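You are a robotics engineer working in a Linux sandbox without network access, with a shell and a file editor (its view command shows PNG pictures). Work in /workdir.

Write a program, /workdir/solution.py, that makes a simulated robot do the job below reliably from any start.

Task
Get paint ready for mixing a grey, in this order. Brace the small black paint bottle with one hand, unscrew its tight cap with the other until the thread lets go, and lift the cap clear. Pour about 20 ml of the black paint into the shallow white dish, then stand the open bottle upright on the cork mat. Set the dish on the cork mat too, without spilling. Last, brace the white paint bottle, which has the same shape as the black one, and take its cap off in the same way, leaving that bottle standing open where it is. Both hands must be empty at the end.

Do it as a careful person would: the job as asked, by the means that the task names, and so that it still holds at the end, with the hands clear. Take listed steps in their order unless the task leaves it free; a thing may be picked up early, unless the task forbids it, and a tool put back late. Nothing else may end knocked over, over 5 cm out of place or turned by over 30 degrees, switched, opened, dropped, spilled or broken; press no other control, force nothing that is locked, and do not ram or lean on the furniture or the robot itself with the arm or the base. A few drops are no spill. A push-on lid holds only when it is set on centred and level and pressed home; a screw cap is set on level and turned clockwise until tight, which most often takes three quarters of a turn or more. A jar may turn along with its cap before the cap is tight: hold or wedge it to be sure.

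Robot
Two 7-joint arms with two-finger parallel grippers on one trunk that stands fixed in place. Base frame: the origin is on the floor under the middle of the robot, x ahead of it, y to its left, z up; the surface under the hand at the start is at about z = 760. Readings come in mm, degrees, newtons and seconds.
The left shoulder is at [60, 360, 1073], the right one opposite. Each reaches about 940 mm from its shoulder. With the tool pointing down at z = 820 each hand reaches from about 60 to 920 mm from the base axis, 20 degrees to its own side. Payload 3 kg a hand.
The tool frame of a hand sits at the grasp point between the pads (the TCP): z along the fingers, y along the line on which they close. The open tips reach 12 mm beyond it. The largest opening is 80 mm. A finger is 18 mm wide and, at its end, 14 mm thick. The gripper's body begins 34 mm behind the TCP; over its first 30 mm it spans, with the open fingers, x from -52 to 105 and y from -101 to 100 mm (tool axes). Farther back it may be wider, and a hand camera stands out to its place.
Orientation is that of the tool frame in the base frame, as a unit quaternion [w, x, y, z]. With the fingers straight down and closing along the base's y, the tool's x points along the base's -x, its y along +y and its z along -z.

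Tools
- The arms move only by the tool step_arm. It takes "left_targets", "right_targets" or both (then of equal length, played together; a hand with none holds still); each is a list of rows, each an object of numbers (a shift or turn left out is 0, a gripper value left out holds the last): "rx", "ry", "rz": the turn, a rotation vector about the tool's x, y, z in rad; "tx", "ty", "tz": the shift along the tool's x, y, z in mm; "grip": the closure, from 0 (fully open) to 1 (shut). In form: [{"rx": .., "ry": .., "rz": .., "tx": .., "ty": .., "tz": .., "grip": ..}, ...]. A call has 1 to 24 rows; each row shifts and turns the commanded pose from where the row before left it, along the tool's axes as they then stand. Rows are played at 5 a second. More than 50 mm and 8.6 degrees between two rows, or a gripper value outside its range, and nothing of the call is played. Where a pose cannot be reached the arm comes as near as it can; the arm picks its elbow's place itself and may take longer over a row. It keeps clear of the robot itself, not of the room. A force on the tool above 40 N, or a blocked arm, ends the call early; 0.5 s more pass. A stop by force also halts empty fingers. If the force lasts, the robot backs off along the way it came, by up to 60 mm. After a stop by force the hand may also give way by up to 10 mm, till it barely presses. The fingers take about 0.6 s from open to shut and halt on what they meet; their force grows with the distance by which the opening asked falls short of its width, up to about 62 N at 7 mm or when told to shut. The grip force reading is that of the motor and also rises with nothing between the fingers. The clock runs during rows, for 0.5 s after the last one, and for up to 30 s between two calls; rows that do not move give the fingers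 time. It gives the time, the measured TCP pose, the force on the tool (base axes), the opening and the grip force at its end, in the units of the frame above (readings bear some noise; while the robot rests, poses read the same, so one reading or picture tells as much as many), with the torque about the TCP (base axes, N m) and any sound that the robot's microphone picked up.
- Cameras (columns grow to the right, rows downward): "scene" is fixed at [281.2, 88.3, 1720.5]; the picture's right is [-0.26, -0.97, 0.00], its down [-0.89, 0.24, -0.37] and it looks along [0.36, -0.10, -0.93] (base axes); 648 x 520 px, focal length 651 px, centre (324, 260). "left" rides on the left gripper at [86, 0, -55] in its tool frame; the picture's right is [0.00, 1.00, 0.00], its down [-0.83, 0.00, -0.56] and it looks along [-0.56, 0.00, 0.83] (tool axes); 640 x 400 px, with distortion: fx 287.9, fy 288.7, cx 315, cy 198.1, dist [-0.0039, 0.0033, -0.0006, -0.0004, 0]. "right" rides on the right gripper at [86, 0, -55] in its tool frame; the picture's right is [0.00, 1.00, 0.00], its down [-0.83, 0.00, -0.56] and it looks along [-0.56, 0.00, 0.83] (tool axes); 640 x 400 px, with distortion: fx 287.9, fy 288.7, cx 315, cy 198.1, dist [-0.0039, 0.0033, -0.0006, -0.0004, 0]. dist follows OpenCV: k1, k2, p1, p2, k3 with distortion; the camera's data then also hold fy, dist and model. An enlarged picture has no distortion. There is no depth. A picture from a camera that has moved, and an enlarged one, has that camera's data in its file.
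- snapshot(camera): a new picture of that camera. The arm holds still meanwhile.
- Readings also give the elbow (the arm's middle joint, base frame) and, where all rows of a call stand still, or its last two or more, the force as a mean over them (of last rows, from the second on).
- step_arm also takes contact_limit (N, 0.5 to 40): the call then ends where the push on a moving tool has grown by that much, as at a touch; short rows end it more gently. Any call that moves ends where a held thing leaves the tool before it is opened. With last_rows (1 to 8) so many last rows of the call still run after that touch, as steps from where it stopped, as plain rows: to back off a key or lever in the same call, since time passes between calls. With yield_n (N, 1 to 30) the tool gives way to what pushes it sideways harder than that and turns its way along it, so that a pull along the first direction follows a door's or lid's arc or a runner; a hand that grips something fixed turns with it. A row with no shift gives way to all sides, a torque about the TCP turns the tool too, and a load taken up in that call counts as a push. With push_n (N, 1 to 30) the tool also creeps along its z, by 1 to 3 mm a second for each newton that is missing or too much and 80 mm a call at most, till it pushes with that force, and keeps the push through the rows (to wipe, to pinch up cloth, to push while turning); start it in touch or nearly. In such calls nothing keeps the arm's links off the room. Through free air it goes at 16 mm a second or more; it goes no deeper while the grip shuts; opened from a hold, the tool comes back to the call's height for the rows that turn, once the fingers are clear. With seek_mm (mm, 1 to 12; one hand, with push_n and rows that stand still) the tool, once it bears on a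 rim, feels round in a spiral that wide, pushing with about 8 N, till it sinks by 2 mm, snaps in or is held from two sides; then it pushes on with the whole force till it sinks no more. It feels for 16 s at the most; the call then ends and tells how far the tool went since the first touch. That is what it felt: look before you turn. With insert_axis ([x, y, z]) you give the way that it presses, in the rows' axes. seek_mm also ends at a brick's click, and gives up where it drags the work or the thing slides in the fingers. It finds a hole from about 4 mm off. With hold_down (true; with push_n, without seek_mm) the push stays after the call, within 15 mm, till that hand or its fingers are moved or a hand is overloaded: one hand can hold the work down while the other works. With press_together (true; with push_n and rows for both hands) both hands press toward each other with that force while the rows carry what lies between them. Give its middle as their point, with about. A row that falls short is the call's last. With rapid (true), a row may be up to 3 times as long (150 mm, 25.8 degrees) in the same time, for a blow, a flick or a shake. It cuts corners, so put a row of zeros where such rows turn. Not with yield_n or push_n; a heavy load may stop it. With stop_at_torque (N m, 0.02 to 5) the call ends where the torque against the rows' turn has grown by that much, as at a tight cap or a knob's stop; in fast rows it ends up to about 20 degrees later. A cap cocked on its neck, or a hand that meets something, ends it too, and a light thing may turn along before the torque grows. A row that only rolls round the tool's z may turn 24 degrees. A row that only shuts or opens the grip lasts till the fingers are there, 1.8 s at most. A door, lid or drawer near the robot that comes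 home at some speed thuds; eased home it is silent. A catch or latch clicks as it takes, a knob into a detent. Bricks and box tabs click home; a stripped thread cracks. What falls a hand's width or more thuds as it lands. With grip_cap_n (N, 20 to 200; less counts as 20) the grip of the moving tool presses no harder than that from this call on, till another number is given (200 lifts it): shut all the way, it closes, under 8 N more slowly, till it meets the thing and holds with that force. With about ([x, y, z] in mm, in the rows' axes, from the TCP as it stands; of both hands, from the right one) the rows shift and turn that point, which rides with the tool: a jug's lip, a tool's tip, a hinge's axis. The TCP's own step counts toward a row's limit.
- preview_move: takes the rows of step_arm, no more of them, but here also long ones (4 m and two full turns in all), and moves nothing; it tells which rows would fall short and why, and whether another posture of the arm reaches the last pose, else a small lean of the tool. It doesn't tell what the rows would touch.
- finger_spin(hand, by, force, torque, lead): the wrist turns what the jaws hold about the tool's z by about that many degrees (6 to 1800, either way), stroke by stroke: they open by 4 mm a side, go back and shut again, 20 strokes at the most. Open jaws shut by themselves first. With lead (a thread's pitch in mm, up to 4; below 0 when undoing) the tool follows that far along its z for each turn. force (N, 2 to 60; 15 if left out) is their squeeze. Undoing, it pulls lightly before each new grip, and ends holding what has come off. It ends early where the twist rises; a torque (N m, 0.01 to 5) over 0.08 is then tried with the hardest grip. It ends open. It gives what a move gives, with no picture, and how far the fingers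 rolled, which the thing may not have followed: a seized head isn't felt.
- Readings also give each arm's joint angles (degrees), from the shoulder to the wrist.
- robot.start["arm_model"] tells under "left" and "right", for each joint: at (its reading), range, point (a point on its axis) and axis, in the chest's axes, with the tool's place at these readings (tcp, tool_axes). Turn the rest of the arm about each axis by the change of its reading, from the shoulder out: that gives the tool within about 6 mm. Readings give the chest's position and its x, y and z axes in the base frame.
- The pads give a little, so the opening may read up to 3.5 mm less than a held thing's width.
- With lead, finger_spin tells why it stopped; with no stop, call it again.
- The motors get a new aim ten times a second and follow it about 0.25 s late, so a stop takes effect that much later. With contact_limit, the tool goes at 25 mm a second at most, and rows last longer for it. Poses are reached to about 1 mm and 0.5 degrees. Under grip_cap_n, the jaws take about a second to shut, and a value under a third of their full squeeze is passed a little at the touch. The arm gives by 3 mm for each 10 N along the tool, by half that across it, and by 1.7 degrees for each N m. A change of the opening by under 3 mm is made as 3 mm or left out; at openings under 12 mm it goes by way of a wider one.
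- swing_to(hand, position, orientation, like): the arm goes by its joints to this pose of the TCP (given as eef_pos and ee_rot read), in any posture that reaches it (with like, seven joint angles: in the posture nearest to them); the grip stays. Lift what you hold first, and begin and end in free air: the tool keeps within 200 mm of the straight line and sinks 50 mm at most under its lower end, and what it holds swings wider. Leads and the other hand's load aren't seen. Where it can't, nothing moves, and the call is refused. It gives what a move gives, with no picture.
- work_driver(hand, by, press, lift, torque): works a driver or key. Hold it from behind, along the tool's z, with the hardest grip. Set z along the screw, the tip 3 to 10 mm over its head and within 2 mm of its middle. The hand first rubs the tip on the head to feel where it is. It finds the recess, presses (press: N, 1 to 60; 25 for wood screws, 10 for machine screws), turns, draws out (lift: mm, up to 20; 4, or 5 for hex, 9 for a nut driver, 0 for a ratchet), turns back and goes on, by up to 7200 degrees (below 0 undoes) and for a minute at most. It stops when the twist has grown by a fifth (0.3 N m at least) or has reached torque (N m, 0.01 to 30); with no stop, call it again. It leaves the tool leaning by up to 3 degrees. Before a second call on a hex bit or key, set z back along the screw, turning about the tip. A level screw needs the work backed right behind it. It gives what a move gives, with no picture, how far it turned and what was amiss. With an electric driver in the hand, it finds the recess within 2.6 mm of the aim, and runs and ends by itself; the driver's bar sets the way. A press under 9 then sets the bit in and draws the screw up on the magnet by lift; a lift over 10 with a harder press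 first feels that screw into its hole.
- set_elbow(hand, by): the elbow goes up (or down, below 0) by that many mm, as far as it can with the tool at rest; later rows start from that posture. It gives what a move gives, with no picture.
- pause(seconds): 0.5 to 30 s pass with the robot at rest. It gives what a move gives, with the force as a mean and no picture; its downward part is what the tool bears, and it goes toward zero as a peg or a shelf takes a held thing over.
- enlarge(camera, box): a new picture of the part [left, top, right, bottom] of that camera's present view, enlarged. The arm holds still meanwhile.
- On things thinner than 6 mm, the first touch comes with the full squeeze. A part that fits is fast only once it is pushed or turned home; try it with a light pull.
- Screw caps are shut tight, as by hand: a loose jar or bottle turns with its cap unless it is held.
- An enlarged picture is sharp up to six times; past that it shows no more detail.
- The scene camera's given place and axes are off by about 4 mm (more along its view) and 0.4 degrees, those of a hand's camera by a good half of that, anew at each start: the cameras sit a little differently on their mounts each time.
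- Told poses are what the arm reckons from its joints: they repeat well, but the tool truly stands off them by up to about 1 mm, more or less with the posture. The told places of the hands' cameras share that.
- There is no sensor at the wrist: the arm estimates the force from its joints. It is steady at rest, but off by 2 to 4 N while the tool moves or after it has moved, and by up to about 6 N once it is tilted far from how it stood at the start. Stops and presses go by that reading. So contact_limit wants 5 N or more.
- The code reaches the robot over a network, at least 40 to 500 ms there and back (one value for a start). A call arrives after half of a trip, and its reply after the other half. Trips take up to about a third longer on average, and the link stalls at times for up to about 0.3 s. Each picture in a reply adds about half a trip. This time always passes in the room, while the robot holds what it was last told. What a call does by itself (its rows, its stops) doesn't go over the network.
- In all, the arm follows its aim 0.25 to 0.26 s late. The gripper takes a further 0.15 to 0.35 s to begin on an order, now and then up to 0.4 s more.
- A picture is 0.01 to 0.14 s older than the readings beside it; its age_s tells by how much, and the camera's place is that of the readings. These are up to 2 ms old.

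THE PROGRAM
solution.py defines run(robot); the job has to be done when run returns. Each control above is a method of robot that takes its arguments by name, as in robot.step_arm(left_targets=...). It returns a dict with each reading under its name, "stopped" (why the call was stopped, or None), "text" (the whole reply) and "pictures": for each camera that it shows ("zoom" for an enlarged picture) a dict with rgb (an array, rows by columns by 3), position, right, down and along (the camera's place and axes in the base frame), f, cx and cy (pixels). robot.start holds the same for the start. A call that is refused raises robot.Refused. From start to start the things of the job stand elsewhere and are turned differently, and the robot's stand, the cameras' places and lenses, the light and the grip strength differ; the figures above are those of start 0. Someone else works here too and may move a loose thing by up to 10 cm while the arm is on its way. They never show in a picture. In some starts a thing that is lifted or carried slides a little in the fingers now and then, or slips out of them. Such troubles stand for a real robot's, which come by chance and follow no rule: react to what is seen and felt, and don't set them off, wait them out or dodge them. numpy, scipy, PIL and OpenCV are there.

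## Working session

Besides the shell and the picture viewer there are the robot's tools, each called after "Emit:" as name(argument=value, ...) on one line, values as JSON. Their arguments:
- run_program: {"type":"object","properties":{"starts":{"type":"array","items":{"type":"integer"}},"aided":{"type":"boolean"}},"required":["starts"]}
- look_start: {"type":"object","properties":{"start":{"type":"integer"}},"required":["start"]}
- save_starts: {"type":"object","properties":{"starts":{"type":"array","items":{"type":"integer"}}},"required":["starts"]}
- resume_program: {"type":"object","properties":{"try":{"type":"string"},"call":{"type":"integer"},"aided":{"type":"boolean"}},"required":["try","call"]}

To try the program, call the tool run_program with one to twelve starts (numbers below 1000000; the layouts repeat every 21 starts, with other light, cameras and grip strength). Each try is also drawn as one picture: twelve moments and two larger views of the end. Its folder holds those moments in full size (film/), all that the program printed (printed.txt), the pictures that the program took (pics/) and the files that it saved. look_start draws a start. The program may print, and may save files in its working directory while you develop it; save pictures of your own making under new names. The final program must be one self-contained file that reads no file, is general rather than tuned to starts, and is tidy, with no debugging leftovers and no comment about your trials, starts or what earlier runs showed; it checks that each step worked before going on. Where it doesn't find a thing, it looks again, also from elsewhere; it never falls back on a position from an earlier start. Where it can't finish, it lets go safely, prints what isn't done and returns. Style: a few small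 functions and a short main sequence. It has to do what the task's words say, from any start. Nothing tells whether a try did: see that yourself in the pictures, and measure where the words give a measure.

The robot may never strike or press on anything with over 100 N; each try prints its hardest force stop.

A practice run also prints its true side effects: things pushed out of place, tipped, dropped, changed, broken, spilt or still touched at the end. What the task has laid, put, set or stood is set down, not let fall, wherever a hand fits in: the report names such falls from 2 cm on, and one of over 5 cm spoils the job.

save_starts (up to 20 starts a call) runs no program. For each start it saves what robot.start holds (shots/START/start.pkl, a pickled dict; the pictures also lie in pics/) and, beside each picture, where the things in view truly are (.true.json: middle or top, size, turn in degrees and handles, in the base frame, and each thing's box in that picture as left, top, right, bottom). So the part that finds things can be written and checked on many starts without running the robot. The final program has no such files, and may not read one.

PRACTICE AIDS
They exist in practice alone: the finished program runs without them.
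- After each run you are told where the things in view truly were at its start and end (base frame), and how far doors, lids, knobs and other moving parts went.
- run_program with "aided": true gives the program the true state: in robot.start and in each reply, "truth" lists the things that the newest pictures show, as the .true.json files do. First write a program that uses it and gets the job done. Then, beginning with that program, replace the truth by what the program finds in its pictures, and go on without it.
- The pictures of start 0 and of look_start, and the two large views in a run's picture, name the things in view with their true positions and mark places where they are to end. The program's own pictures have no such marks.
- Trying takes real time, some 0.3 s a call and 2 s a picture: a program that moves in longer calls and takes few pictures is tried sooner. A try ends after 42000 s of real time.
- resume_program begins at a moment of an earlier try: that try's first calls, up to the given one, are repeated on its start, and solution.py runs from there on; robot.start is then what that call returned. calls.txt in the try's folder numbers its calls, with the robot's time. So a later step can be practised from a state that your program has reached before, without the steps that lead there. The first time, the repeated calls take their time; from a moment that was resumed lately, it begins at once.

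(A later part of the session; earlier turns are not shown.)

```bash
cd /workdir; cat src/e_rig.py src/f_plan.py src/g_look.py
```

```text
# ---------------------------------------------------------------- the robot and what it knows

class Rig:
    """The robot's newest readings, the poses it aims at, and the things round it."""

    def __init__(self, robot):
        self.robot, self.now = robot, {key: value for key, value in robot.start.items() if key.startswith(HANDS)}
        self.aim = {hand: self.tool(hand) for hand in HANDS}
        self.held, self.grip = dict.fromkeys(HANDS), dict.fromkeys(HANDS)
        self.way_out = {hand: [] for hand in HANDS}
        self.black, self.white = Bottle("black bottle", shade=-1), Bottle("white bottle")
        self.dish, self.mat, self.caps = Dish("dish"), Mat("cork mat"), []
        self.bench, self.camera_error, self.bench_tone = None, {}, {}

    def tool(self, hand):
        w, *xyz = self.now[hand + "_ee_rot"]
        return pose(self.now[hand + "_eef_pos"], Rotation.from_quat([*xyz, w]).as_matrix())

    def posture(self, hand):
        return np.array(self.now[hand + "_joint angles"], float)

    def gap(self, hand):
        return self.now[hand + "_finger_gap"]

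    def holder(self, thing):
        return next((hand for hand in HANDS if self.held[hand] is thing), None)

    def carried(self, hand):
        """The frame of what a hand holds."""
        return self.aim[hand] @ np.linalg.inv(self.grip[hand])

    def standing(self):
        return [thing for thing in [self.black, self.white, self.dish] + self.caps
                if thing.frame is not None and not self.holder(thing)]

    def arm(self, hand, q=None):
        """Spheres (x, y, z, radius) round an arm, its fingers and its load."""
        extra = load(self.held[hand], self.grip[hand], self.gap(hand))
        return np.c_[spheres(hand, self.posture(hand) if q is None else q, extra)]

    def call(self, control, **arguments):
        """Use a control; gives why it was stopped, if it was."""
        reply = getattr(self.robot, control)(**arguments)
        self.now.update({key: reply[key] for key in self.now if key in reply})
        return reply["stopped"]

    def glide(self, hand, keys, step=30, degrees=7, **options):
        """Move along straight lines through poses; gives why the move was stopped, if it was."""
        keys = [self.aim[hand], *keys]
        poses = keys[:1] + [p for a, b in zip(keys, keys[1:]) for p in line(a, b, step, degrees)]
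        for first in range(0, len(poses) - 1, 24):
            part = np.array(poses[first:first + 25])
            shifts, twists = offset(part[:-1], part[1:])
            rows = np.c_[np.einsum("nij,ni->nj", axes(part[:-1]), shifts), twists].tolist()
            rows = [dict(zip(("tx", "ty", "tz", "rx", "ry", "rz"), row)) for row in rows]
            stopped = self.call("step_arm", **{hand + "_targets": rows}, **options)
            self.aim[hand] = part[-1]
            if stopped or norm(spot(self.tool(hand)) - spot(part[-1])) > 10:
                self.aim[hand] = self.tool(hand)
                return stopped or "it fell short"
        return None

    def move(self, hand, keys, step=30, degrees=7):
        """Like glide, for a move that nothing should stop."""
        stopped = self.glide(hand, keys, step, degrees)
        if stopped:
            raise Retry(f"the {hand} hand was stopped: {stopped}")

    def jaws(self, hand, opening):
        self.call("step_arm", **{hand + "_targets": [{"grip": 1 - opening / 80}, {}, {}]})

    def swing(self, hand, q):
        tool = chain(hand, q)[-1]
        *xyz, w = Rotation.from_matrix(axes(tool)).as_quat().tolist()
        stopped = self.call("swing_to", hand=hand, position=spot(tool).tolist(), orientation=[w, *xyz],
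                            like=q.tolist())
        self.aim[hand] = self.tool(hand) if stopped else tool
        if stopped:
            raise Retry(f"the {hand} arm was stopped: {stopped}")

    def picture(self, camera):
        """A new picture, and the spheres that may hide things in it."""
        return self.robot.snapshot(camera=camera)["pictures"][camera], np.vstack([self.arm(h) for h in HANDS])

    def view(self, camera, shot=None):
        picture, cover = shot or self.picture(camera)
        view = View(picture, self.camera_error.get(camera, np.zeros(3)), cover)
        view.sort(self.bench_tone.setdefault(camera, view.bench_tone()))
        return view


def load(thing, grip, gap):
    """Spheres round the fingers and a thing in them, in the tool frame."""
    if thing is None:
        return fingers(gap)
    return np.r_[fingers(gap), np.c_[apply(np.linalg.inv(grip), thing.bulk[:, :3]), thing.bulk[:, 3]]]


# ---------------------------------------------------------------- planning

Way = namedtuple("Way", "cost hand grip frames first last")
TRUNK = beads([-20, 0, 760], [-20, 0, 1080], 150, 4)
LIFT, CEILING = 18, TABLE + 775
TILTS = (0, 20, 40, 60, 75, 90, 105)


class Space:
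    """What is in the way of one arm that has `extra` spheres on its tool."""

    def __init__(self, rig, hand, extra, ignore=None, other=None):
        self.hand, self.extra, self.bench = hand, extra, rig.bench
        self.things = [thing for thing in rig.standing() if thing is not ignore]
        self.balls = np.r_[rig.arm(OTHER[hand]) if other is None else other, rig.arm(hand)[:len(SHAPE[0])], TRUNK]

    def outside(self, centres, radii, body):
        """The least distance from spheres to anything; the first `body` of them also keep off the bench top."""
        squares = (centres ** 2).sum(-1)[..., None] + (self.balls[:, :3] ** 2).sum(-1) - 2 * centres @ self.balls[:, :3].T
        room = (np.sqrt(np.abs(squares)) - self.balls[:, 3]).min(-1)
        room[:, :body] = np.minimum(room, centres[..., 2] - TABLE)[:, :body]
        if self.bench:
            room = np.minimum(room, self.bench.lookup(self.bench.distance, centres))
        for thing in self.things:
            aside = norm((centres - thing.place)[..., :2]) - thing.radius
            over = centres[..., 2] - thing.place[2] - thing.height
            room = np.minimum(room, np.hypot(np.maximum(aside, 0), np.maximum(over, 0)))
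        return (room - radii).min(-1)

    def round_tool(self, tools):
        balls = np.r_[SHAPE[-1][1:], self.extra]
        return self.outside(apply(tools, balls[:, :3]), balls[:, 3], len(SHAPE[-1]) - 1)

    def round_arm(self, q):
        """How far postures are from touching anything, and from a joint limit, folding up or rising too high."""
        centres, radii = spheres(self.hand, q, self.extra)
        fore, tool = np.flatnonzero(LINK_OF == 4)[:4], np.flatnonzero(LINK_OF == 6)[1:]
        folded = norm(centres[:, fore, None] - centres[:, None, tool]) - radii[fore, None] - radii[tool]
        first = np.flatnonzero(LINK_OF == 3)[0]
        room = self.outside(centres[:, first:], radii[first:], len(RADII) - first)
        return room, np.min([slack(q), folded.min((1, 2)) + 10, CEILING - (centres[..., 2] + radii).max(1)], 0)

    def rehearse(self, q, keys, cost):
        """Follow stacks of key poses from postures q. Gives the rows that get through, their costs and ends."""
        rows, (room, ease) = np.arange(len(q)), self.round_arm(q)
        margin, limit = room.min(initial=7) - 1, ease.min(initial=10) - 1
        for a, b in zip(keys, keys[1:]):
            if not len(rows):
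                break
            poses = line(a[rows], b[rows], 25, 8)
            shift, twist = offset(a[rows], b[rows])
            length, alive = norm(shift) + 150 * norm(twist), np.arange(len(rows))
            for tools in poses:
                after = follow(self.hand, q, tools[alive])
                keep = slack(after) > limit
                room, ease = self.round_arm(after[keep])
                strain = (np.maximum(30 - room, 0) / 12) ** 2 + (np.maximum(28 - ease, 0) / 10) ** 2
                keep[keep] = clear = (room > margin) & (ease > limit)
                travel, q, alive = norm(after - q)[keep], after[keep], alive[keep]
                cost = cost[keep] + length[alive] / len(poses) * (1 + strain[clear]) + travel
            rows = rows[alive]
        return rows, cost, q

    def first_postures(self, tools):
        """A random clear posture for each pose, NaN where there is none."""
        q = np.full((len(tools), 7), np.nan)
        kinds, kind = np.unique(tools.reshape(-1, 16).round(3), axis=0, return_inverse=True)
        for k, tool in enumerate(kinds.reshape(-1, 4, 4)):
            options, mine = postures(self.hand, tool), kind.ravel() == k
            room, ease = self.round_arm(options)
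            options = options[(room > 20) & (ease > 15)]
            if len(options):
                q[mine] = RANDOM.choice(options, mine.sum())
        return q

    def ways(self, grip, frames, keys, cost, now, fresh, most=600):
        """Those of many sampled paths that the arm can follow, cheapest first."""
        fits = np.isfinite(cost)
        for tools in keys[not fresh:]:
            fits[fits] = (norm(spot(tools[fits]) - SHOULDER[self.hand]) < 915) & (self.round_tool(tools[fits]) > 6)
        rows = np.flatnonzero(fits)[:2 * most]
        q = self.first_postures(keys[0][rows]) if fresh else np.tile(now, (len(rows), 1))
        rows, q = rows[np.isfinite(q[:, 0])][:most], q[np.isfinite(q[:, 0])][:most]
        through, cost, last = self.rehearse(q, [tools[rows] for tools in keys], cost[rows] + norm(q - now))
        return [Way(cost[k], self.hand, grip, [f[rows[through[k]]] for f in frames], q[through[k]], last[k])
                for k in cost.argsort()]

    def route(self, start, goal):
        """Postures along a path in joint space that keeps well clear, except where its ends do not."""
        ends = np.array([start, goal])
        end_room, end_ease = self.round_arm(ends)
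        for count, spread, wide in ((1, 0, 45), (150, 15, 45), (300, 35, 45), (600, 35, 30), (1500, 60, 18)):
            vias = start + (goal - start) * np.sort(RANDOM.random((count, 2, 1)), 1)
            vias = np.clip(vias + RANDOM.normal(0, spread, (count, 1, 7)), JOINT_LOW + 12, JOINT_HIGH - 12)
            paths = np.concatenate([np.tile(start, (count, 1, 1)), vias, np.tile(goal, (count, 1, 1))], 1)
            for part, leg in product(np.arange(61) * 23 % 61 / 60, (1, 0, 2)):
                q = paths[:, leg] + part * (paths[:, leg + 1] - paths[:, leg])
                room, ease = self.round_arm(q)
                margin = (end_room - 3 + norm(q[:, None] - ends) * wide / 90).min(1, initial=wide)
                paths = paths[(room > margin) & (ease > end_ease.min(initial=10) - 3)]
            if len(paths):
                best = paths[norm(np.diff(paths, axis=1)).sum(1).argmin()]
                return best[[0, 3]] if spread == 0 else best
        raise Retry(f"no clear way for the {self.hand} arm")


def sample(rig, thing, errand, hand, grip, frame=None, q=None, count=3000):
    """Ways to run an errand with a thing held at `frame` in posture q, or taken up anew if these are None.

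    An errand turns a stack of first frames into random frames for the thing to go through, and their costs.
    """
    fresh = frame is None
    if fresh:
        start, q = pose(thing.place, turn(2, 10 * RANDOM.integers(36, size=count))), rig.posture(hand)
    else:
        start = np.tile(frame, (count, 1, 1))
    frames, cost = errand(rig, thing, start)
    keys = [frame @ grip for frame in [start] + frames]
    before = thing.approach(keys[0]) if fresh else []
    after = thing.approach(keys[-1])[::-1] if errand in (to_side, to_middle, to_home, to_mat) else []
    space = Space(rig, hand, load(thing, grip, thing.opening), ignore=thing)
    return space.ways(grip, [start] + frames, before + keys + after, cost, q, fresh)


def plan_anew(rig, thing, errand, grips=None):
    found = [way for hand, grip in product(HANDS, grips or thing.grips) for way in sample(rig, thing, errand, hand, grip)]
    return sorted(found, key=lambda way: way.cost)


def plan(rig, thing, errand):
    """Ways to run an errand, in the present grip if there is one; cheapest first."""
    hand = rig.holder(thing)
    if hand:
        return sample(rig, thing, errand, hand, rig.grip[hand], rig.carried(hand), rig.posture(hand))
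    return plan_anew(rig, thing, errand)


def imagined(rig, thing, frame):
    """A copy of the rig with the hands at rest and a thing standing at a frame, and the copy of that thing."""
    twin, thing = deepcopy((rig, thing), {id(rig.robot): rig.robot, id(rig.bench): rig.bench})
    thing.frame, twin.held = frame, dict.fromkeys(HANDS)
    twin.now.update({hand + "_joint angles": lookout(hand, *LOOKOUTS[-1]) for hand in HANDS})
    return twin, thing


def plan_change(rig, thing, works):
    """A way to stand a thing somewhere else, such that `works(rig, thing)` holds afterwards."""
    tried = []
    for way in plan(rig, thing, to_middle):
        place = spot(way.frames[-1])
        if len(tried) < 8 and all(norm(place - other) > 60 for other in tried):
            tried.append(place)
            if len(works(*imagined(rig, thing, pose(place)))) > 3:
                return way
    return None


def yaw_of(frames):
    return bearing(frames[..., :3, 0])


def turned(start, spread):
    """Random yaws round those of the frames."""
    return yaw_of(start) + np.clip(RANDOM.laplace(0, spread, len(start)), -160, 160)


def ferry(start, places, yaws):
    """Random paths to places: just over the bench, or now and then high over what stands there."""
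    count = len(start)
    high = RANDOM.random(count) < 0.15
    level = TABLE + np.where(high, 125, LIFT)
    first, last = (np.c_[p[:, :2], np.maximum(p[:, 2], level)] for p in (spot(start), places))
    detour = RANDOM.normal(size=(count, 3)) * RANDOM.choice([0, 40, 120], (count, 1)) * (1 - Z)
    halfway = yaws + (yaw_of(start) - yaws) * RANDOM.uniform(-0.1, 1.1, count)
    return [pose(first, axes(start)), pose((first + last) / 2 + detour, turn(2, halfway)),
            pose(last, turn(2, yaws)), pose(places, turn(2, yaws))], 800.0 * high


def scatter(middle, spread, count):
    return middle * (1 - Z) + TABLE * Z + RANDOM.normal(0, spread, (count, 3)) * (1 - Z)


def crowding(rig, thing, places, wanted):
    """A cost for leaving a thing at places: endless where it cannot stand, and growing near other things."""
    rooms = [norm((places - other.place)[:, :2]) - other.radius for other in rig.standing() if other is not thing]
    room = np.min(rooms + [-rig.mat.margin(places)], 0) - thing.radius
    stands = (room > 25) & (rig.bench.lookup(rig.bench.bare, places) > thing.radius + 15)
    return np.where(stands, 8 * np.maximum(wanted - room, 0), np.inf)


def to_side(rig, thing, start):
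    """To a free place close by."""
    places = scatter(spot(start), 130, len(start))
    frames, cost = ferry(start, places, turned(start, 25))
    return frames, cost + crowding(rig, thing, places, 130)


def to_middle(rig, thing, start):
    """To a free place that both hands reach well."""
    places = scatter(rig.bench.middle, 90, len(start))
    frames, cost = ferry(start, places, turned(start, 50))
    return frames, cost + crowding(rig, thing, places, 110) + 5 * norm(places - rig.bench.middle)


def to_home(rig, thing, start):
    """Back to where it was first taken, turned as it was then if that can be done."""
    astray = RANDOM.random(len(start)) < 0.3
    back = thing.turned + yaw_of(start) * bool(rig.holder(thing))
    yaws = np.where(astray, turned(start, 50), yaw_of(start) - (back + 180) % 360 + 180)
    frames, cost = ferry(start, np.tile(thing.home, (len(start), 1)), yaws)
    return frames, cost + 3000 * astray


def to_mat(rig, thing, start):
    """The bottle goes to one end of the mat and the dish to the rest of it."""
    across, along = (20, (55, 70)) if isinstance(thing, Bottle) else (5, (5, 46))
    count = len(start)
    local = np.c_[RANDOM.uniform(-across, across, count),
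                  RANDOM.uniform(*along, count) * RANDOM.choice([-1, 1], count), np.full(count, rig.mat.height)]
    return ferry(start, apply(rig.mat.frame, local), turned(start, 50))


def pouring(dish, yaw, tilt):
    """The bottle's frame at a tilt, with its lip over the dish and its side clear of the rim."""
    ahead = np.interp(tilt, TILTS, (-78, -52, -16, -10, -10, -8, -5))
    height = np.interp(tilt, TILTS, (96 + LIFT, 112, 94, 72, 58, 48, 48))
    return pose(dish, turn(2, yaw)) @ pose([ahead, 0, height], turn(1, tilt)) @ pose([-9.5, 0, -96])


def to_pour(rig, thing, start):
    """To the dish, and through all the tilts that pouring may need, swivelling a little on the way."""
    yaws = turned(start, 50)
    swivel = RANDOM.uniform(-50, 50, len(start)) * RANDOM.integers(2, size=len(start))
    tilted = [pouring(rig.dish.place, yaws + swivel * min(tilt / 60, 1), tilt) for tilt in TILTS]
    frames, cost = ferry(start, spot(tilted[0]), yaws)
    return frames + tilted[1:], cost


def to_brace(distance):
    """An errand that brings a bottle about this far toward the middle."""
    def errand(rig, thing, start):
        if not distance:
            return [], np.zeros(len(start))
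        places = scatter(thing.place + distance * unit(rig.bench.middle - thing.place), distance / 4, len(start))
        frames, cost = ferry(start, places, turned(start, 60))
        return frames, cost + crowding(rig, thing, places, 0)
    return errand


def twists(rig, bottle, brace, count=120):
    """Ways for the other hand to face the bracing one, turn the cap and lift it off."""
    hand, grip, cap = OTHER[brace.hand], Cap.grips[0], Cap("cap")
    arcs = RANDOM.choice([(-45, 45), (-45, 45), (-50, 10), (-10, 50)], count)
    frames = [brace.frames[-1] @ pose([0, 0, 84], turn(2, 180 + end)) for end in arcs.T]
    frames += [shifted(frames[1], 30 * Z), brace.frames[-1] @ pose([90, 0, 124], turn(2, 180 + arcs.mean(1)))]
    keys = cap.approach(frames[0] @ grip) + [frame @ grip for frame in frames[:2] + frames]
    bracing = rig.arm(brace.hand, brace.last)[np.flatnonzero(LINK_OF < 6)]
    space = Space(rig, hand, load(None, None, cap.opening), ignore=bottle, other=bracing)
    return space.ways(grip, frames, keys, 15.0 * (90 - np.diff(arcs)[:, 0]), rig.posture(hand), True)


def pairs_at(rig, bottle, distance=0):
    """Ways for a bracing hand and a turning one, cheapest first."""
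    braces = {}
    for way in plan_anew(rig, bottle, to_brace(distance), bottle.grips[:1]):
        braces.setdefault((way.hand, round(yaw_of(way.frames[-1]) / 10), way.last[6] > 0), way)
    pairs = [(brace, twist) for brace in braces.values() for twist in twists(rig, bottle, brace)[:1]]
    return sorted(pairs, key=lambda pair: pair[0].cost + pair[1].cost)


def plan_uncapping(rig, bottle):
    """A way for each hand, or None. The bottle stays where it is if both can work there."""
    for distance in (0, 60, 120, 200):
        pairs = pairs_at(rig, bottle, distance)[bottle.tries // 2:]
        for brace, twist in pairs[:8] if bottle is rig.black else []:
            if len(sample(rig, bottle, to_pour, brace.hand, brace.grip, brace.frames[-1], brace.last)) > 10:
                return brace, twist
        if pairs:
            return pairs[0]
    return None


# ---------------------------------------------------------------- looking

NEUTRAL = np.array([0, 0, 0, 110, 0, 80, 0])
LOOKOUTS = [((430, 40, 1160), (560, 40, TABLE)), ((620, 300, 1160), (660, 300, TABLE)),
            ((400, 470, 1180), (580, 230, TABLE))]


def lookout(hand, place, target):
    """A posture in which a hand's camera looks at a point; y counts toward the hand's own side."""
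    place, target = np.array([place, target]) * [1, -SIDE[hand], 1]
    along = unit(target - place)
    right = unit(np.cross(X, along))
    options = postures(hand, pose(place, np.c_[right, np.cross(along, right), along]) @ np.linalg.inv(LENS))
    return options[norm(options - NEUTRAL).argmin()]


def travel(rig, hand, goal):
    """Swing an empty hand to a posture, clear of everything."""
    if np.abs(goal - rig.posture(hand)).max() > 4:
        path = Space(rig, hand, fingers(rig.gap(hand))).route(rig.posture(hand), goal)
        for a, b in zip(path, path[1:]):
            for q in np.linspace(a, b, int(np.abs(b - a).max() / 70) + 2)[1:]:
                rig.swing(hand, q)


def back_out(rig, hand):
    rig.move(hand, rig.way_out[hand], step=20)
    rig.way_out[hand] = []


def rest(rig):
    """Draw the empty hands back to where they overlook the bench."""
    free = [hand for hand in HANDS if not rig.held[hand]]
    for hand in sorted(free, key=lambda hand: -rig.aim[hand][2, 3]):
        back_out(rig, hand)
        travel(rig, hand, lookout(hand, *LOOKOUTS[-1]))


def survey(rig, jitter=0):
    """Find the things and the clutter from several places with both hands' cameras."""
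    rest(rig)
    views = []
    for hand in HANDS:
        rig.jaws(hand, 80)
        shots = []
        for place, target in LOOKOUTS:
            travel(rig, hand, lookout(hand, place + RANDOM.uniform(-jitter, jitter, 3), target))
            shots.append(rig.picture(hand))
        rig.camera_error[hand] = mount_error([picture for picture, _ in shots])
        views += [rig.view(hand, shot) for shot in shots]
    for thing in (rig.mat, rig.dish, rig.black, rig.white):
        find(rig, thing, views)
    rig.bench = Bench(views, rig.standing())
    rig.camera_error["scene"] = np.zeros(3)
    scene = rig.view("scene")
    parts = [apply(thing.frame, part) for thing in (rig.mat, rig.dish, rig.black, rig.white) for part in thing.parts]
    rig.camera_error["scene"] = -scene.axes @ np.r_[fit([scene], parts, slides([X, Y]), 22), 0]


def find(rig, thing, views):
    frame, seen = thing.search(views, pose([610, 0, TABLE]), (300, 560), thing.yaws)
    if agreement(seen) < thing.sure:
        raise Lost(f"the {thing.name} was not found")
    if thing is not rig.mat and rig.mat.margin(spot(frame)) > 0:
        frame = shifted(frame, rig.mat.height * Z)
    thing.frame = thing.settle(views, frame, (12, 3))


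def has_moved(thing, views):
    """Follow a thing if it is no longer where it was."""
    _, here = thing.search(views, thing.frame, (thing.step, thing.step))
    if np.isnan(here).all() or np.nanmax(here) > 0.85:
        return False
    frame, there = thing.search(views, thing.frame, (120, 120))
    if agreement(there) > max(min(thing.sure, 0.66), agreement(here) + 0.16):
        thing.frame = thing.settle(views, frame)
        return True
    if (here < 0.3).sum() > 1 and np.nanmax(here) < 0.5:
        raise Lost(f"the {thing.name} is not where it was")
    return False


def look(rig, hand=None, target=None):
    """Check that everything is where it was, and place `target` exactly with a hand's camera."""
    views = {camera: rig.view(camera) for camera in HANDS + ("scene",)}
    moved = [thing.name for thing in (rig.black, rig.white, rig.dish, rig.mat)
             if not rig.holder(thing) and has_moved(thing, list(views.values()))]
    if moved:
        raise Retry(f"the {' and the '.join(moved)} moved")
    if target:
        target.frame = target.settle([views[hand]], target.frame, (10, 3, 1))
```

```bash
cd /workdir; cat src/h_act.py src/i_pour.py src/j_main.py
```

```text
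# ---------------------------------------------------------------- handling

def holds(rig, hand, thing):
    return thing.width[0] < rig.gap(hand) < thing.width[1]


def take(rig, thing, way):
    """Bring the open hand round a thing, looking again at each stage, and grip it."""
    hand = way.hand
    if rig.holder(thing):
        return
    rig.jaws(hand, thing.opening)
    travel(rig, hand, way.first)
    for stage in (0, 1):
        look(rig, hand, thing)
        frame = pose(thing.place, axes(way.frames[0]))
        poses = thing.approach(frame @ way.grip) + [frame @ way.grip]
        rig.way_out[hand] = poses[stage::-1]
        rig.move(hand, poses[stage:stage + 2], step=18)
    look(rig)
    rig.jaws(hand, 0)
    if not holds(rig, hand, thing):
        rig.jaws(hand, thing.opening)
        raise Lost(f"the {thing.name} was missed")
    rig.held[hand], rig.grip[hand], rig.way_out[hand] = thing, way.grip, []
    thing.home = thing.place if thing.home is None else thing.home
    thing.turned -= yaw_of(frame)


def carry(rig, hand, frames):
    thing = rig.held[hand]
    stopped = rig.glide(hand, [frame @ rig.grip[hand] for frame in frames], thing.pace, thing.pace / 4)
    if not holds(rig, hand, thing):
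        let_go(rig, hand)
        rig.caps = [cap for cap in rig.caps if cap is not thing]
        raise Lost(f"the {thing.name} slipped out")
    if stopped:
        raise Retry(f"the {hand} hand was stopped: {stopped}")


def level_under(rig, place):
    return TABLE + rig.mat.height * (rig.mat.margin(place) > 0)


def lower(rig, hand):
    """Let what a hand holds down until it stands."""
    place = spot(rig.carried(hand))
    bottom = shifted(rig.aim[hand], (level_under(rig, place) - place[2] - 7) * Z)
    for _ in range(3):
        before = rig.aim[hand][2, 3]
        stopped = rig.glide(hand, [bottom], step=2, contact_limit=6)
        if not stopped or rig.aim[hand][2, 3] < bottom[2, 3] + 10 or before - rig.aim[hand][2, 3] < 1:
            return


def stand(rig, hand):
    """Stand a held thing down; if it has slid in the fingers, take it again at the right height."""
    lower(rig, hand)
    place = spot(rig.carried(hand))
    slid = place[2] - level_under(rig, place)
    if slid > 5:
        rig.jaws(hand, rig.held[hand].opening)
        rig.move(hand, [shifted(rig.aim[hand], -slid * Z)], step=5)
        rig.jaws(hand, 0)


def check_grip(rig, hand):
    """Look at what a hand holds just over the bench, and put the grip right if it has slid."""
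    thing, frame = rig.held[hand], rig.carried(hand)
    if thing.parts and frame[2, 3] < TABLE + LIFT + 5:
        view = View(rig.picture(hand)[0], rig.camera_error[hand])
        if thing.has_slid(view, rig.tool(hand) @ np.linalg.inv(rig.grip[hand])):
            stand(rig, hand)
            carry(rig, hand, [frame])


def convey(rig, hand, frames):
    """Carry a thing along frames, making sure on the way that it clears the mat's edge."""
    thing, keys = rig.held[hand], [rig.carried(hand), *frames]
    path = [frame for a, b in zip(keys, keys[1:]) for frame in line(a, b, thing.pace, thing.pace / 4)]
    edge = np.argmax(rig.mat.margin(spot(np.array(path))) > -thing.radius - 8)
    if edge:
        carry(rig, hand, path[:edge])
        check_grip(rig, hand)
    carry(rig, hand, path[edge:])


def let_go(rig, hand):
    thing, frame = rig.held[hand], rig.carried(hand)
    frame[2, 3] = level_under(rig, spot(frame))
    thing.frame, thing.turned = pose(spot(frame)), thing.turned + yaw_of(frame)
    rig.jaws(hand, thing.opening)
    rig.held[hand], rig.way_out[hand] = None, thing.approach(rig.aim[hand])[::-1]


def release(rig):
    """Stand down whatever the hands hold, and draw them back."""
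    for hand in sorted(HANDS, key=lambda hand: not isinstance(rig.held[hand], Cap)):
        if isinstance(rig.held[hand], Cap):
            set_down(rig, rig.held[hand], to_side)
        elif rig.held[hand]:
            rest(rig)
            lower(rig, hand)
            let_go(rig, hand)
    rest(rig)


def fetch(rig, thing, errand):
    """A way to run an errand, after making room for it or changing hands if need be."""
    for _ in range(3):
        ways = []
        for _ in range(6):
            ways += plan(rig, thing, errand) if len(ways) < 30 else []
        if ways:
            return min(ways, key=lambda way: way.cost)
        way = plan_change(rig, thing, lambda twin, same: plan(twin, same, errand))
        if way:
            deliver(rig, thing, way)
        elif rig.holder(thing) or errand is not to_pour:
            break
        else:
            way = plan_change(rig, rig.dish, lambda twin, _: plan(twin, twin.black, to_pour))
            deliver(rig, rig.dish, way or fetch(rig, rig.dish, to_middle))
    raise Stuck(f"there is no way to carry the {thing.name}")


def deliver(rig, thing, way):
    """Carry a thing along a way, stand it there and draw back."""
    take(rig, thing, way)
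    convey(rig, way.hand, way.frames[1:-1] + [shifted(way.frames[-1], (TABLE + LIFT - way.frames[-1][2, 3]) * Z)])
    if way.frames[-1][2, 3] > TABLE:
        look(rig)
    lower(rig, way.hand)
    let_go(rig, way.hand)
    rest(rig)


def set_down(rig, thing, errand):
    deliver(rig, thing, fetch(rig, thing, errand))


def twist_off(rig, hand, cap, first, last):
    """Turn a cap back stroke by stroke, until a light pull takes it off. Gives whether it is in the hand."""
    arc = np.degrees(norm(offset(first, last)[1]))
    for done in np.arange(0, 1200, arc):
        rise = [min(angle / 90, 3) * Z for angle in (done, done + arc)]
        rig.move(hand, [shifted(first, rise[0])], step=10, degrees=8)
        rig.jaws(hand, 0)
        if Bottle.neck[0] < rig.gap(hand) < Bottle.neck[1]:
            return False
        if not holds(rig, hand, cap):
            break
        rig.move(hand, [shifted(last, rise[1])], degrees=8)
        if done + arc > 350:
            if not rig.glide(hand, [shifted(last, 18 * Z)], step=1.5, contact_limit=9) and holds(rig, hand, cap):
                return True
        rig.jaws(hand, cap.opening)
    raise Stuck("the cap did not come off")


def unscrew(rig, twist, slide):
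    """Take the cap off the braced bottle and lift it clear."""
    hand, cap, frames = twist.hand, Cap("cap"), [shifted(frame, slide) for frame in twist.frames]
    tools = [frame @ twist.grip for frame in frames]
    rig.jaws(hand, cap.opening)
    travel(rig, hand, twist.first)
    rig.way_out[hand] = tools[2:]
    try:
        rig.move(hand, cap.approach(tools[0]), step=18)
        if twist_off(rig, hand, cap, *tools[:2]):
            rig.held[hand], rig.grip[hand], rig.way_out[hand] = cap, twist.grip, []
    finally:
        if not rig.held[hand]:
            rig.jaws(hand, cap.opening)
    if rig.held[hand]:
        rig.caps.append(cap)
        carry(rig, hand, frames[2:])


def uncap(rig, bottle):
    """Brace a bottle with one hand, unscrew its cap with the other and put the cap aside."""
    if bottle.capped:
        release(rig)
        pair = plan_uncapping(rig, bottle)
        if not pair:
            deliver(rig, bottle, plan_change(rig, bottle, pairs_at) or fetch(rig, bottle, to_middle))
            raise Retry(f"the {bottle.name} had to be brought within reach of both hands")
        brace, twist = pair
        take(rig, bottle, brace)
        if brace.frames[1:]:
            convey(rig, brace.hand, brace.frames[1:-1])
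            stand(rig, brace.hand)
        bottle.tries += 1
        unscrew(rig, twist, (spot(rig.carried(brace.hand)) - spot(brace.frames[-1])) * (1 - Z))
        bottle.capped, bottle.parts = False, bottle.open_parts
    for cap in rig.caps:
        if rig.holder(cap):
            set_down(rig, cap, to_side)
    rest(rig)


def leave_in_place(rig, bottle):
    """Let go of a bottle where it stood before it was braced."""
    hand = rig.holder(bottle)
    if hand and norm((spot(rig.carried(hand)) - bottle.home)[:2]) < 8:
        let_go(rig, hand)
        rest(rig)
    else:
        set_down(rig, bottle, to_home)


# ---------------------------------------------------------------- pouring

WANTED = 20.0
ML_PER_DEGREE = 2.6  # the most that a degree of tilt can pour from a bottle of this size


def lean(rig, way, tilts):
    """Take the bottle through tilts over the dish, swivelling as its way was planned."""
    yaws = np.unwrap([bearing(frame[:3, 1]) - 90 for frame in way.frames[-len(TILTS):]], period=360)
    carry(rig, way.hand, [pouring(rig.dish.place, np.interp(tilt, TILTS, yaws), tilt) for tilt in tilts])


def gauge(rig, way, tilt, wait=2.5):
    """The ml of paint in the dish after the bottle has been held at a tilt."""
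    lean(rig, way, [tilt])
    rig.call("pause", seconds=wait)
    return rig.dish.paint(rig.view(way.hand))


def pour(rig):
    """Tilt the bottle a little further each time, never so far that too much could run out."""
    way, bottle = fetch(rig, rig.black, to_pour), rig.black
    take(rig, bottle, way)
    convey(rig, way.hand, way.frames[1:1 - len(TILTS)])
    check_grip(rig, way.hand)
    look(rig)
    try:
        lean(rig, way, [20, 40])
        look(rig, way.hand, rig.dish)
        amount = gauge(rig, way, max(bottle.poured_at - 20, 45), wait=0.5)
        while amount < WANTED - 2 and bottle.poured_at < TILTS[-1]:
            bottle.poured_at += min((WANTED + 0.5 - amount) / ML_PER_DEGREE, 5)
            amount = gauge(rig, way, bottle.poured_at)
            if amount > 5:
                amount = gauge(rig, way, bottle.poured_at - 20)
    finally:
        if rig.holder(bottle):
            now = np.degrees(np.arccos(np.clip(rig.carried(way.hand)[2, 2], -1, 1)))
            lean(rig, way, [tilt for tilt in TILTS[::-1] if tilt <= now])
    bottle.poured = True
    if amount < WANTED - 4:
        print(f"The bottle gave only {amount:.0f} ml.")


# ---------------------------------------------------------------- the job

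def is_open(rig, bottle):
    return not bottle.capped and not any(rig.holder(cap) for cap in rig.caps)


def is_on_mat(rig, thing):
    return thing.frame is not None and not rig.holder(thing) and rig.mat.margin(thing.place) > thing.foot


def is_home(rig, thing):
    return thing.home is not None and not rig.holder(thing) and norm((thing.place - thing.home)[:2]) < 20


def steps_left(rig):
    """The steps of the job that are not done, in their order, each with what does it."""
    black, white, dish = rig.black, rig.white, rig.dish
    steps = [("uncap the black bottle", black.poured or is_open(rig, black), lambda: uncap(rig, black)),
             ("pour the black paint", black.poured, lambda: pour(rig)),
             ("stand the black bottle on the mat", is_on_mat(rig, black), lambda: set_down(rig, black, to_mat)),
             ("set the dish on the mat", is_on_mat(rig, dish), lambda: set_down(rig, dish, to_mat)),
             ("uncap the white bottle", is_open(rig, white), lambda: uncap(rig, white)),
             ("leave the white bottle standing", is_home(rig, white), lambda: leave_in_place(rig, white))]
    return [(name, act) for name, done, act in steps if not done]


def recover(rig, trouble):
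    if isinstance(trouble, Stuck):
        release(rig)
    rest(rig)
    if isinstance(trouble, Lost):
        survey(rig, jitter=30 if rig.bench else 0)


def run(robot):
    rig, trouble = Rig(robot), Lost()
    for _ in range(ROUNDS):
        try:
            if trouble:
                recover(rig, trouble)
            for _, act in steps_left(rig)[:1]:
                act()
            look(rig)
            trouble = None
            if not steps_left(rig):
                return
        except (Retry, robot.Refused) as error:
            print(f"Planning anew: {error}")
            trouble = error
    try:
        release(rig)
    except (Retry, robot.Refused) as error:
        print(f"Could not draw back: {error}")
    print("Not done:", "; ".join(name for name, _ in steps_left(rig)))
```

```bash
cd /workdir; ls runs | tail -20; cat dev/debug.py; cat dev/fault.py; cat dev/rep.py; cat runs/016_start19/printed.txt | head -30; cat runs/016_start14/printed.txt | head -30
```

```text
013_start8
013_start9
014_start10
014_start11
014_start6
014_start7
014_start8
014_start9
015_start48
015_start54
015_start55
015_start56
015_start57
015_start59
015_start60
015_start61
015_start62
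016_start14
016_start19
016_start9


# ================= development hooks (not part of the final program)
import pickle as _pk, time as _tm, warnings as _w, traceback as _tb
_w.simplefilter("ignore")
_LOG = open("log.txt", "w"); _N = [0]; _T = [0.0]
def _say(*a): print("[%d %.0fs]" % (_N[0], _T[0]), *a, file=_LOG, flush=True)
def _r(v, n=1): return np.round(np.asarray(v, float), n).tolist()
_call = Rig.call
def _dcall(self, control, **k):
    reply = getattr(self.robot, control)(**k); _N[0] += 1; _T[0] = reply.get("time_s", _T[0])
    self.now.update({key: reply[key] for key in self.now if key in reply})
    h = k.get("hand") or next((x for x in HANDS if x + "_targets" in k), None)
    if h:
        rows = k.get(h + "_targets", [])
        _say("  ", control, h[0], len(rows), {a: b for a, b in k.items() if a in ("contact_limit",)} or "", rows[0].get("grip", "") if rows else "", _r(self.now[h + "_eef_pos"]), "F", _r(self.now[h + "_wrist_force"]), "gap", self.now[h + "_finger_gap"], "q", _r(self.posture(h), 0), reply["stopped"] or "", [l for l in reply["text"].split("\n") if "sound" in l.lower() or "heard" in l.lower()] or "")
    for t in reply.get("truth") or []: pass
    return reply["stopped"]
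Rig.call = _dcall
_pic = Rig.picture; _SH = []
def _dpic(self, camera):
    out = _pic(self, camera); _N[0] += 1
    _SH.append(dict(n=_N[0], t=_T[0], camera=camera, picture={k: v for k, v in out[0].items() if k != "rgb"}, jpg=cv2.imencode(".jpg", out[0]["rgb"], [1, 97])[1], cover=out[1], aim=deepcopy(self.aim), grip=deepcopy(self.grip), held={h: t and t.name for h, t in self.held.items()}, err=deepcopy(self.camera_error), tone=deepcopy(self.bench_tone), frames={t.name: t.frame for t in (self.black, self.white, self.dish, self.mat)}))
    return out
Rig.picture = _dpic
def _wrap(name, show=None):
    f = globals()[name]
    def g(*a, **k):
        t = _tm.process_time(); out = f(*a, **k)
        _say(name, *[getattr(x, "name", None) or getattr(x, "__name__", "") for x in a[1:]], show(out, *a) if show else "", "cpu %.1f" % (_tm.process_time() - t))
        return out
    globals()[name] = g
def _way(w): return "%s pitch %.0f cost %.0f %s" % (w.hand, np.degrees(np.arcsin(-w.grip[2, 2])), w.cost, [_r(np.r_[spot(f), yaw_of(f)], 0) for f in w.frames[:5]]) if w else None
def _things(o, rig, *a): return {t.name[:2]: _r(t.place) for t in (rig.black, rig.white, rig.dish, rig.mat)}
_wrap("survey", _things); _wrap("look", _things)
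_wrap("plan", lambda o, *a: (len(o), _way(o[0] if o else None)))
_wrap("plan_uncapping", lambda o, *a: o and (_way(o[0]), _way(o[1])))
_wrap("gauge", lambda o, rig, w, t, *a: "%.2f ml tilt %.1f %s" % (o, t, _r(rig.dish.__dict__.pop("note", []), 2)))
for _n in ("take", "lower", "let_go", "unscrew", "stand", "check_grip"): _wrap(_n)
_rec = recover
def recover(rig, trouble):
    _say("RECOVER", type(trouble).__name__, trouble); _RIG[:] = [rig]; _rec(rig, trouble)
_RIG = []
_run = run
def run(robot):
    try: _run(robot)
    except Exception: _say(_tb.format_exc()); print(_tb.format_exc()[-600:])
    finally:
        _pk.dump(_SH, open("shots.pkl", "wb"))
        if _RIG and _RIG[0].bench: _pk.dump(_RIG[0].bench.tops, open("tops.pkl", "wb"))
        print("calls", _N[0], "time", _T[0])


# ---- fault injection
_glide = Rig.glide; _DONE = set()
def _fglide(self, hand, keys, step=30, degrees=7, **o):
    t = self.held[hand]; keys = list(keys)
    kind = t and (t.name, self.black.poured, len(self.caps) if t.name == "cap" else 0)
    if t and not o and kind in _FAULTS and kind not in _DONE and len(keys) >= _FAULTS[kind][0] and self.carried(hand)[2, 2] > 0.99 and (keys[-1] @ np.linalg.inv(self.grip[hand]))[2, 2] > .99:
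        _DONE.add(kind); k = _FAULTS[kind][1]
        s = _glide(self, hand, keys[:k], step, degrees)
        _say("FAULT", kind); g = self.gap(hand); self.jaws(hand, g + 8); self.jaws(hand, 0)
        return s or _glide(self, hand, keys[k:], step, degrees)
    return _glide(self, hand, keys, step, degrees, **o)
Rig.glide = _fglide
_FAULTS = {("cap", False, 1): (2, 1), ("black bottle", False, 0): (4, 3), ("black bottle", True, 0): (4, 2), ("dish", True, 0): (4, 3), ("white bottle", True, 0): (4, 3)}
from sh import *
import re
ims=[]
for d in sorted(glob.glob('/workdir/runs/'+sys.argv[1]+'*'),key=lambda d:int(d.split('start')[-1])):
    L=open(d+'/log.txt').read(); run=d.split('/')[-1]
    g=re.findall(r'\[(\d+) \d+s\] gauge +([\d.]+) ml tilt ([\d.]+) \[(.*?)\]',L)
    back=[x for a,x in zip(g,g[1:]) if float(x[2])<float(a[2])-10]
    low=re.findall(r"'contact_limit': 6\}  \[[^,]*, [^,]*, ([\d.]+)\]",L)
    F=max(norm(np.array(eval(x))) for x in re.findall(r'F (\[.*?\])',L))
    stops=[x for x in re.findall(r'q \[.*?\] (\S.*)',L) if 'as much as was asked' not in x]
    print(run[9:],' '.join('%.1f@%.0f%s'%(float(x[1]),float(x[2])+20,'/'+x[3].split(',')[1].strip() if x[3] else '') for x in back),'| low',' '.join('%.0f'%float(z) for z in low),'| stand',L.count('] stand'),'F %.1f'%F,[s[:70] for s in stops] or '',re.findall(r'RECOVER (.*)',L)[1:] or '')
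    if g:
        s=shots(run)[int(g[-1][0])]; v=vw(s); c=v.project(spot(s['frames']['dish'])+12*Z); r=int(60*288/norm(v.place-spot(s['frames']['dish'])-12*Z))
        im=cv2.resize((255*(cv2.getRectSubPix(s['picture']['rgb'],(2*r,2*r),tuple(map(float,c)))/255)**.7).astype(np.uint8),(200,200),interpolation=cv2.INTER_AREA)
        cv2.putText(im,'%s %s'%(run[9:],g[-1][1]),(5,20),0,.6,(0,255,255),2); ims.append(im)
save('/tmp/m.png',mont(ims,6,200,200))
Planning anew: the cap slipped out
Planning anew: the dish slipped out
calls 361 time 620.6
Planning anew: the cap slipped out
Planning anew: the dish moved
Planning anew: the dish slipped out
calls 340 time 532.7
```

```bash
cd /workdir; for r in 016_start9 016_start19 016_start14; do echo == $r; grep -n "FAULT\|RECOVER" runs/$r/log.txt; grep " 3  1.0 " runs/$r/log.txt | sed 's/F \[.*\] gap/gap/; s/q \[.*//' | awk '{printf "%s ", $NF} END {print ""}'; done; grep -n -B6 -A3 "dish moved" runs/016_start14/log.txt | cut -c1-220
```

```text
== 016_start9
1:[0 0s] RECOVER Lost 
44:[52 108s] FAULT ('cap', False, 1)
50:[56 118s] RECOVER Lost the cap slipped out
116:[124 266s] FAULT ('black bottle', False, 0)
166:[190 386s] FAULT ('black bottle', True, 0)
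172:[194 396s] RECOVER Lost the black bottle slipped out
184:[211 431s] RECOVER Lost the black bottle was not found
197:[229 468s] RECOVER Lost the black bottle was not found
209:[246 502s] RECOVER Lost the black bottle was not found
228:[263 534s] RECOVER Stuck there is no way to carry the black bottle
238:[265 545s] RECOVER Stuck there is no way to carry the black bottle
246:[265 545s] RECOVER Stuck there is no way to carry the black bottle
254:[265 545s] RECOVER Stuck there is no way to carry the black bottle
262:[265 545s] RECOVER Stuck there is no way to carry the black bottle
270:[265 545s] RECOVER Stuck there is no way to carry the black bottle
278:[265 545s] RECOVER Stuck there is no way to carry the black bottle
286:[265 545s] RECOVER Stuck there is no way to carry the black bottle
294:[265 545s] RECOVER Stuck there is no way to carry the black bottle
302:[265 545s] RECOVER Stuck there is no way to carry the black bottle
310:[265 545s] RECOVER Stuck there is no way to carry the black bottle
318:[265 545s] RECOVER Stuck there is no way to carry the black bottle
326:[265 545s] RECOVER Stuck there is no way to carry the black bottle
334:[265 545s] RECOVER Stuck there is no way to carry the black bottle
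33.7 22.6 22.6 22.6 22.6 0.0 34.4 22.6 22.6 22.6 22.6 32.2 0.0 
== 016_start19
1:[0 0s] RECOVER Lost 
53:[61 110s] FAULT ('cap', False, 1)
59:[65 117s] RECOVER Lost the cap slipped out
127:[134 248s] FAULT ('black bottle', False, 0)
186:[203 360s] FAULT ('black bottle', True, 0)
237:[259 445s] FAULT ('dish', True, 0)
243:[263 453s] RECOVER Lost the dish slipped out
33.3 22.6 22.6 22.6 22.6 22.6 22.6 0.0 33.6 22.9 22.6 22.6 22.3 33.9 33.6 33.6 33.9 3.5 0.0 2.9 33.6 22.6 22.6 22.6 22.6 
== 016_start14
1:[0 0s] RECOVER Lost 
45:[53 91s] FAULT ('cap', False, 1)
51:[57 98s] RECOVER Lost the cap slipped out
119:[127 223s] FAULT ('black bottle', False, 0)
131:[139 237s] RECOVER Retry the dish moved
178:[204 329s] FAULT ('black bottle', True, 0)
211:[240 373s] FAULT ('dish', True, 0)
217:[244 380s] RECOVER Lost the dish slipped out
33.1 22.6 22.6 22.6 22.6 0.0 33.1 23.3 22.6 22.6 22.6 33.8 33.6 33.6 33.6 4.1 0.0 2.9 33.6 22.6 22.6 22.6 22.6 
125-[133 232s]    step_arm r 3  0.0 [550.4, 111.7, 830.9] F [-2.2, -1.7, 1.4] gap 79.9 q [42.0, 51.0, 20.0, 100.0, -108.0, 87.0, -34.0]  
126-[134 234s]    step_arm r 4   [550.3, 111.5, 812.8] F [-2.4, -1.1, 1.5] gap 79.9 q [43.0, 54.0, 19.0, 98.0, -109.0, 87.0, -33.0]  
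127-[135 236s]    step_arm r 3  1.0 [550.3, 111.5, 812.9] F [-2.4, -0.8, 1.5] gap 33.6 q [43.0, 54.0, 19.0, 98.0, -109.0, 87.0, -33.0]  
128-[135 236s] stand   cpu 0.0
129-[136 237s]    step_arm r 1   [550.3, 111.0, 830.2] F [-1.1, -1.4, 0.9] gap 33.6 q [43.0, 51.0, 19.0, 100.0, -108.0, 86.0, -34.0]  
130-[136 237s] check_grip   cpu 0.1
131:[139 237s] RECOVER Retry the dish moved
132-[139 237s] plan black bottle to_pour (174, 'right pitch 8 cost 1015 [[550.0, 111.0, 778.0, -17.0], [550.0, 111.0, 778.0, -17.0], [517.0, 129.0, 778.0, -17.0], [529.0, 170.0, 778.0, -17.0], [529.0, 170.0, 778.0, -17.0
133-[139 237s] take black bottle   cpu 0.0
134-[140 240s]    step_arm r 7   [529.0, 170.6, 830.4] F [-4.4, -2.6, -0.1] gap 33.6 q [48.0, 57.0, 20.0, 89.0, -106.0, 89.0, -38.0]  
```

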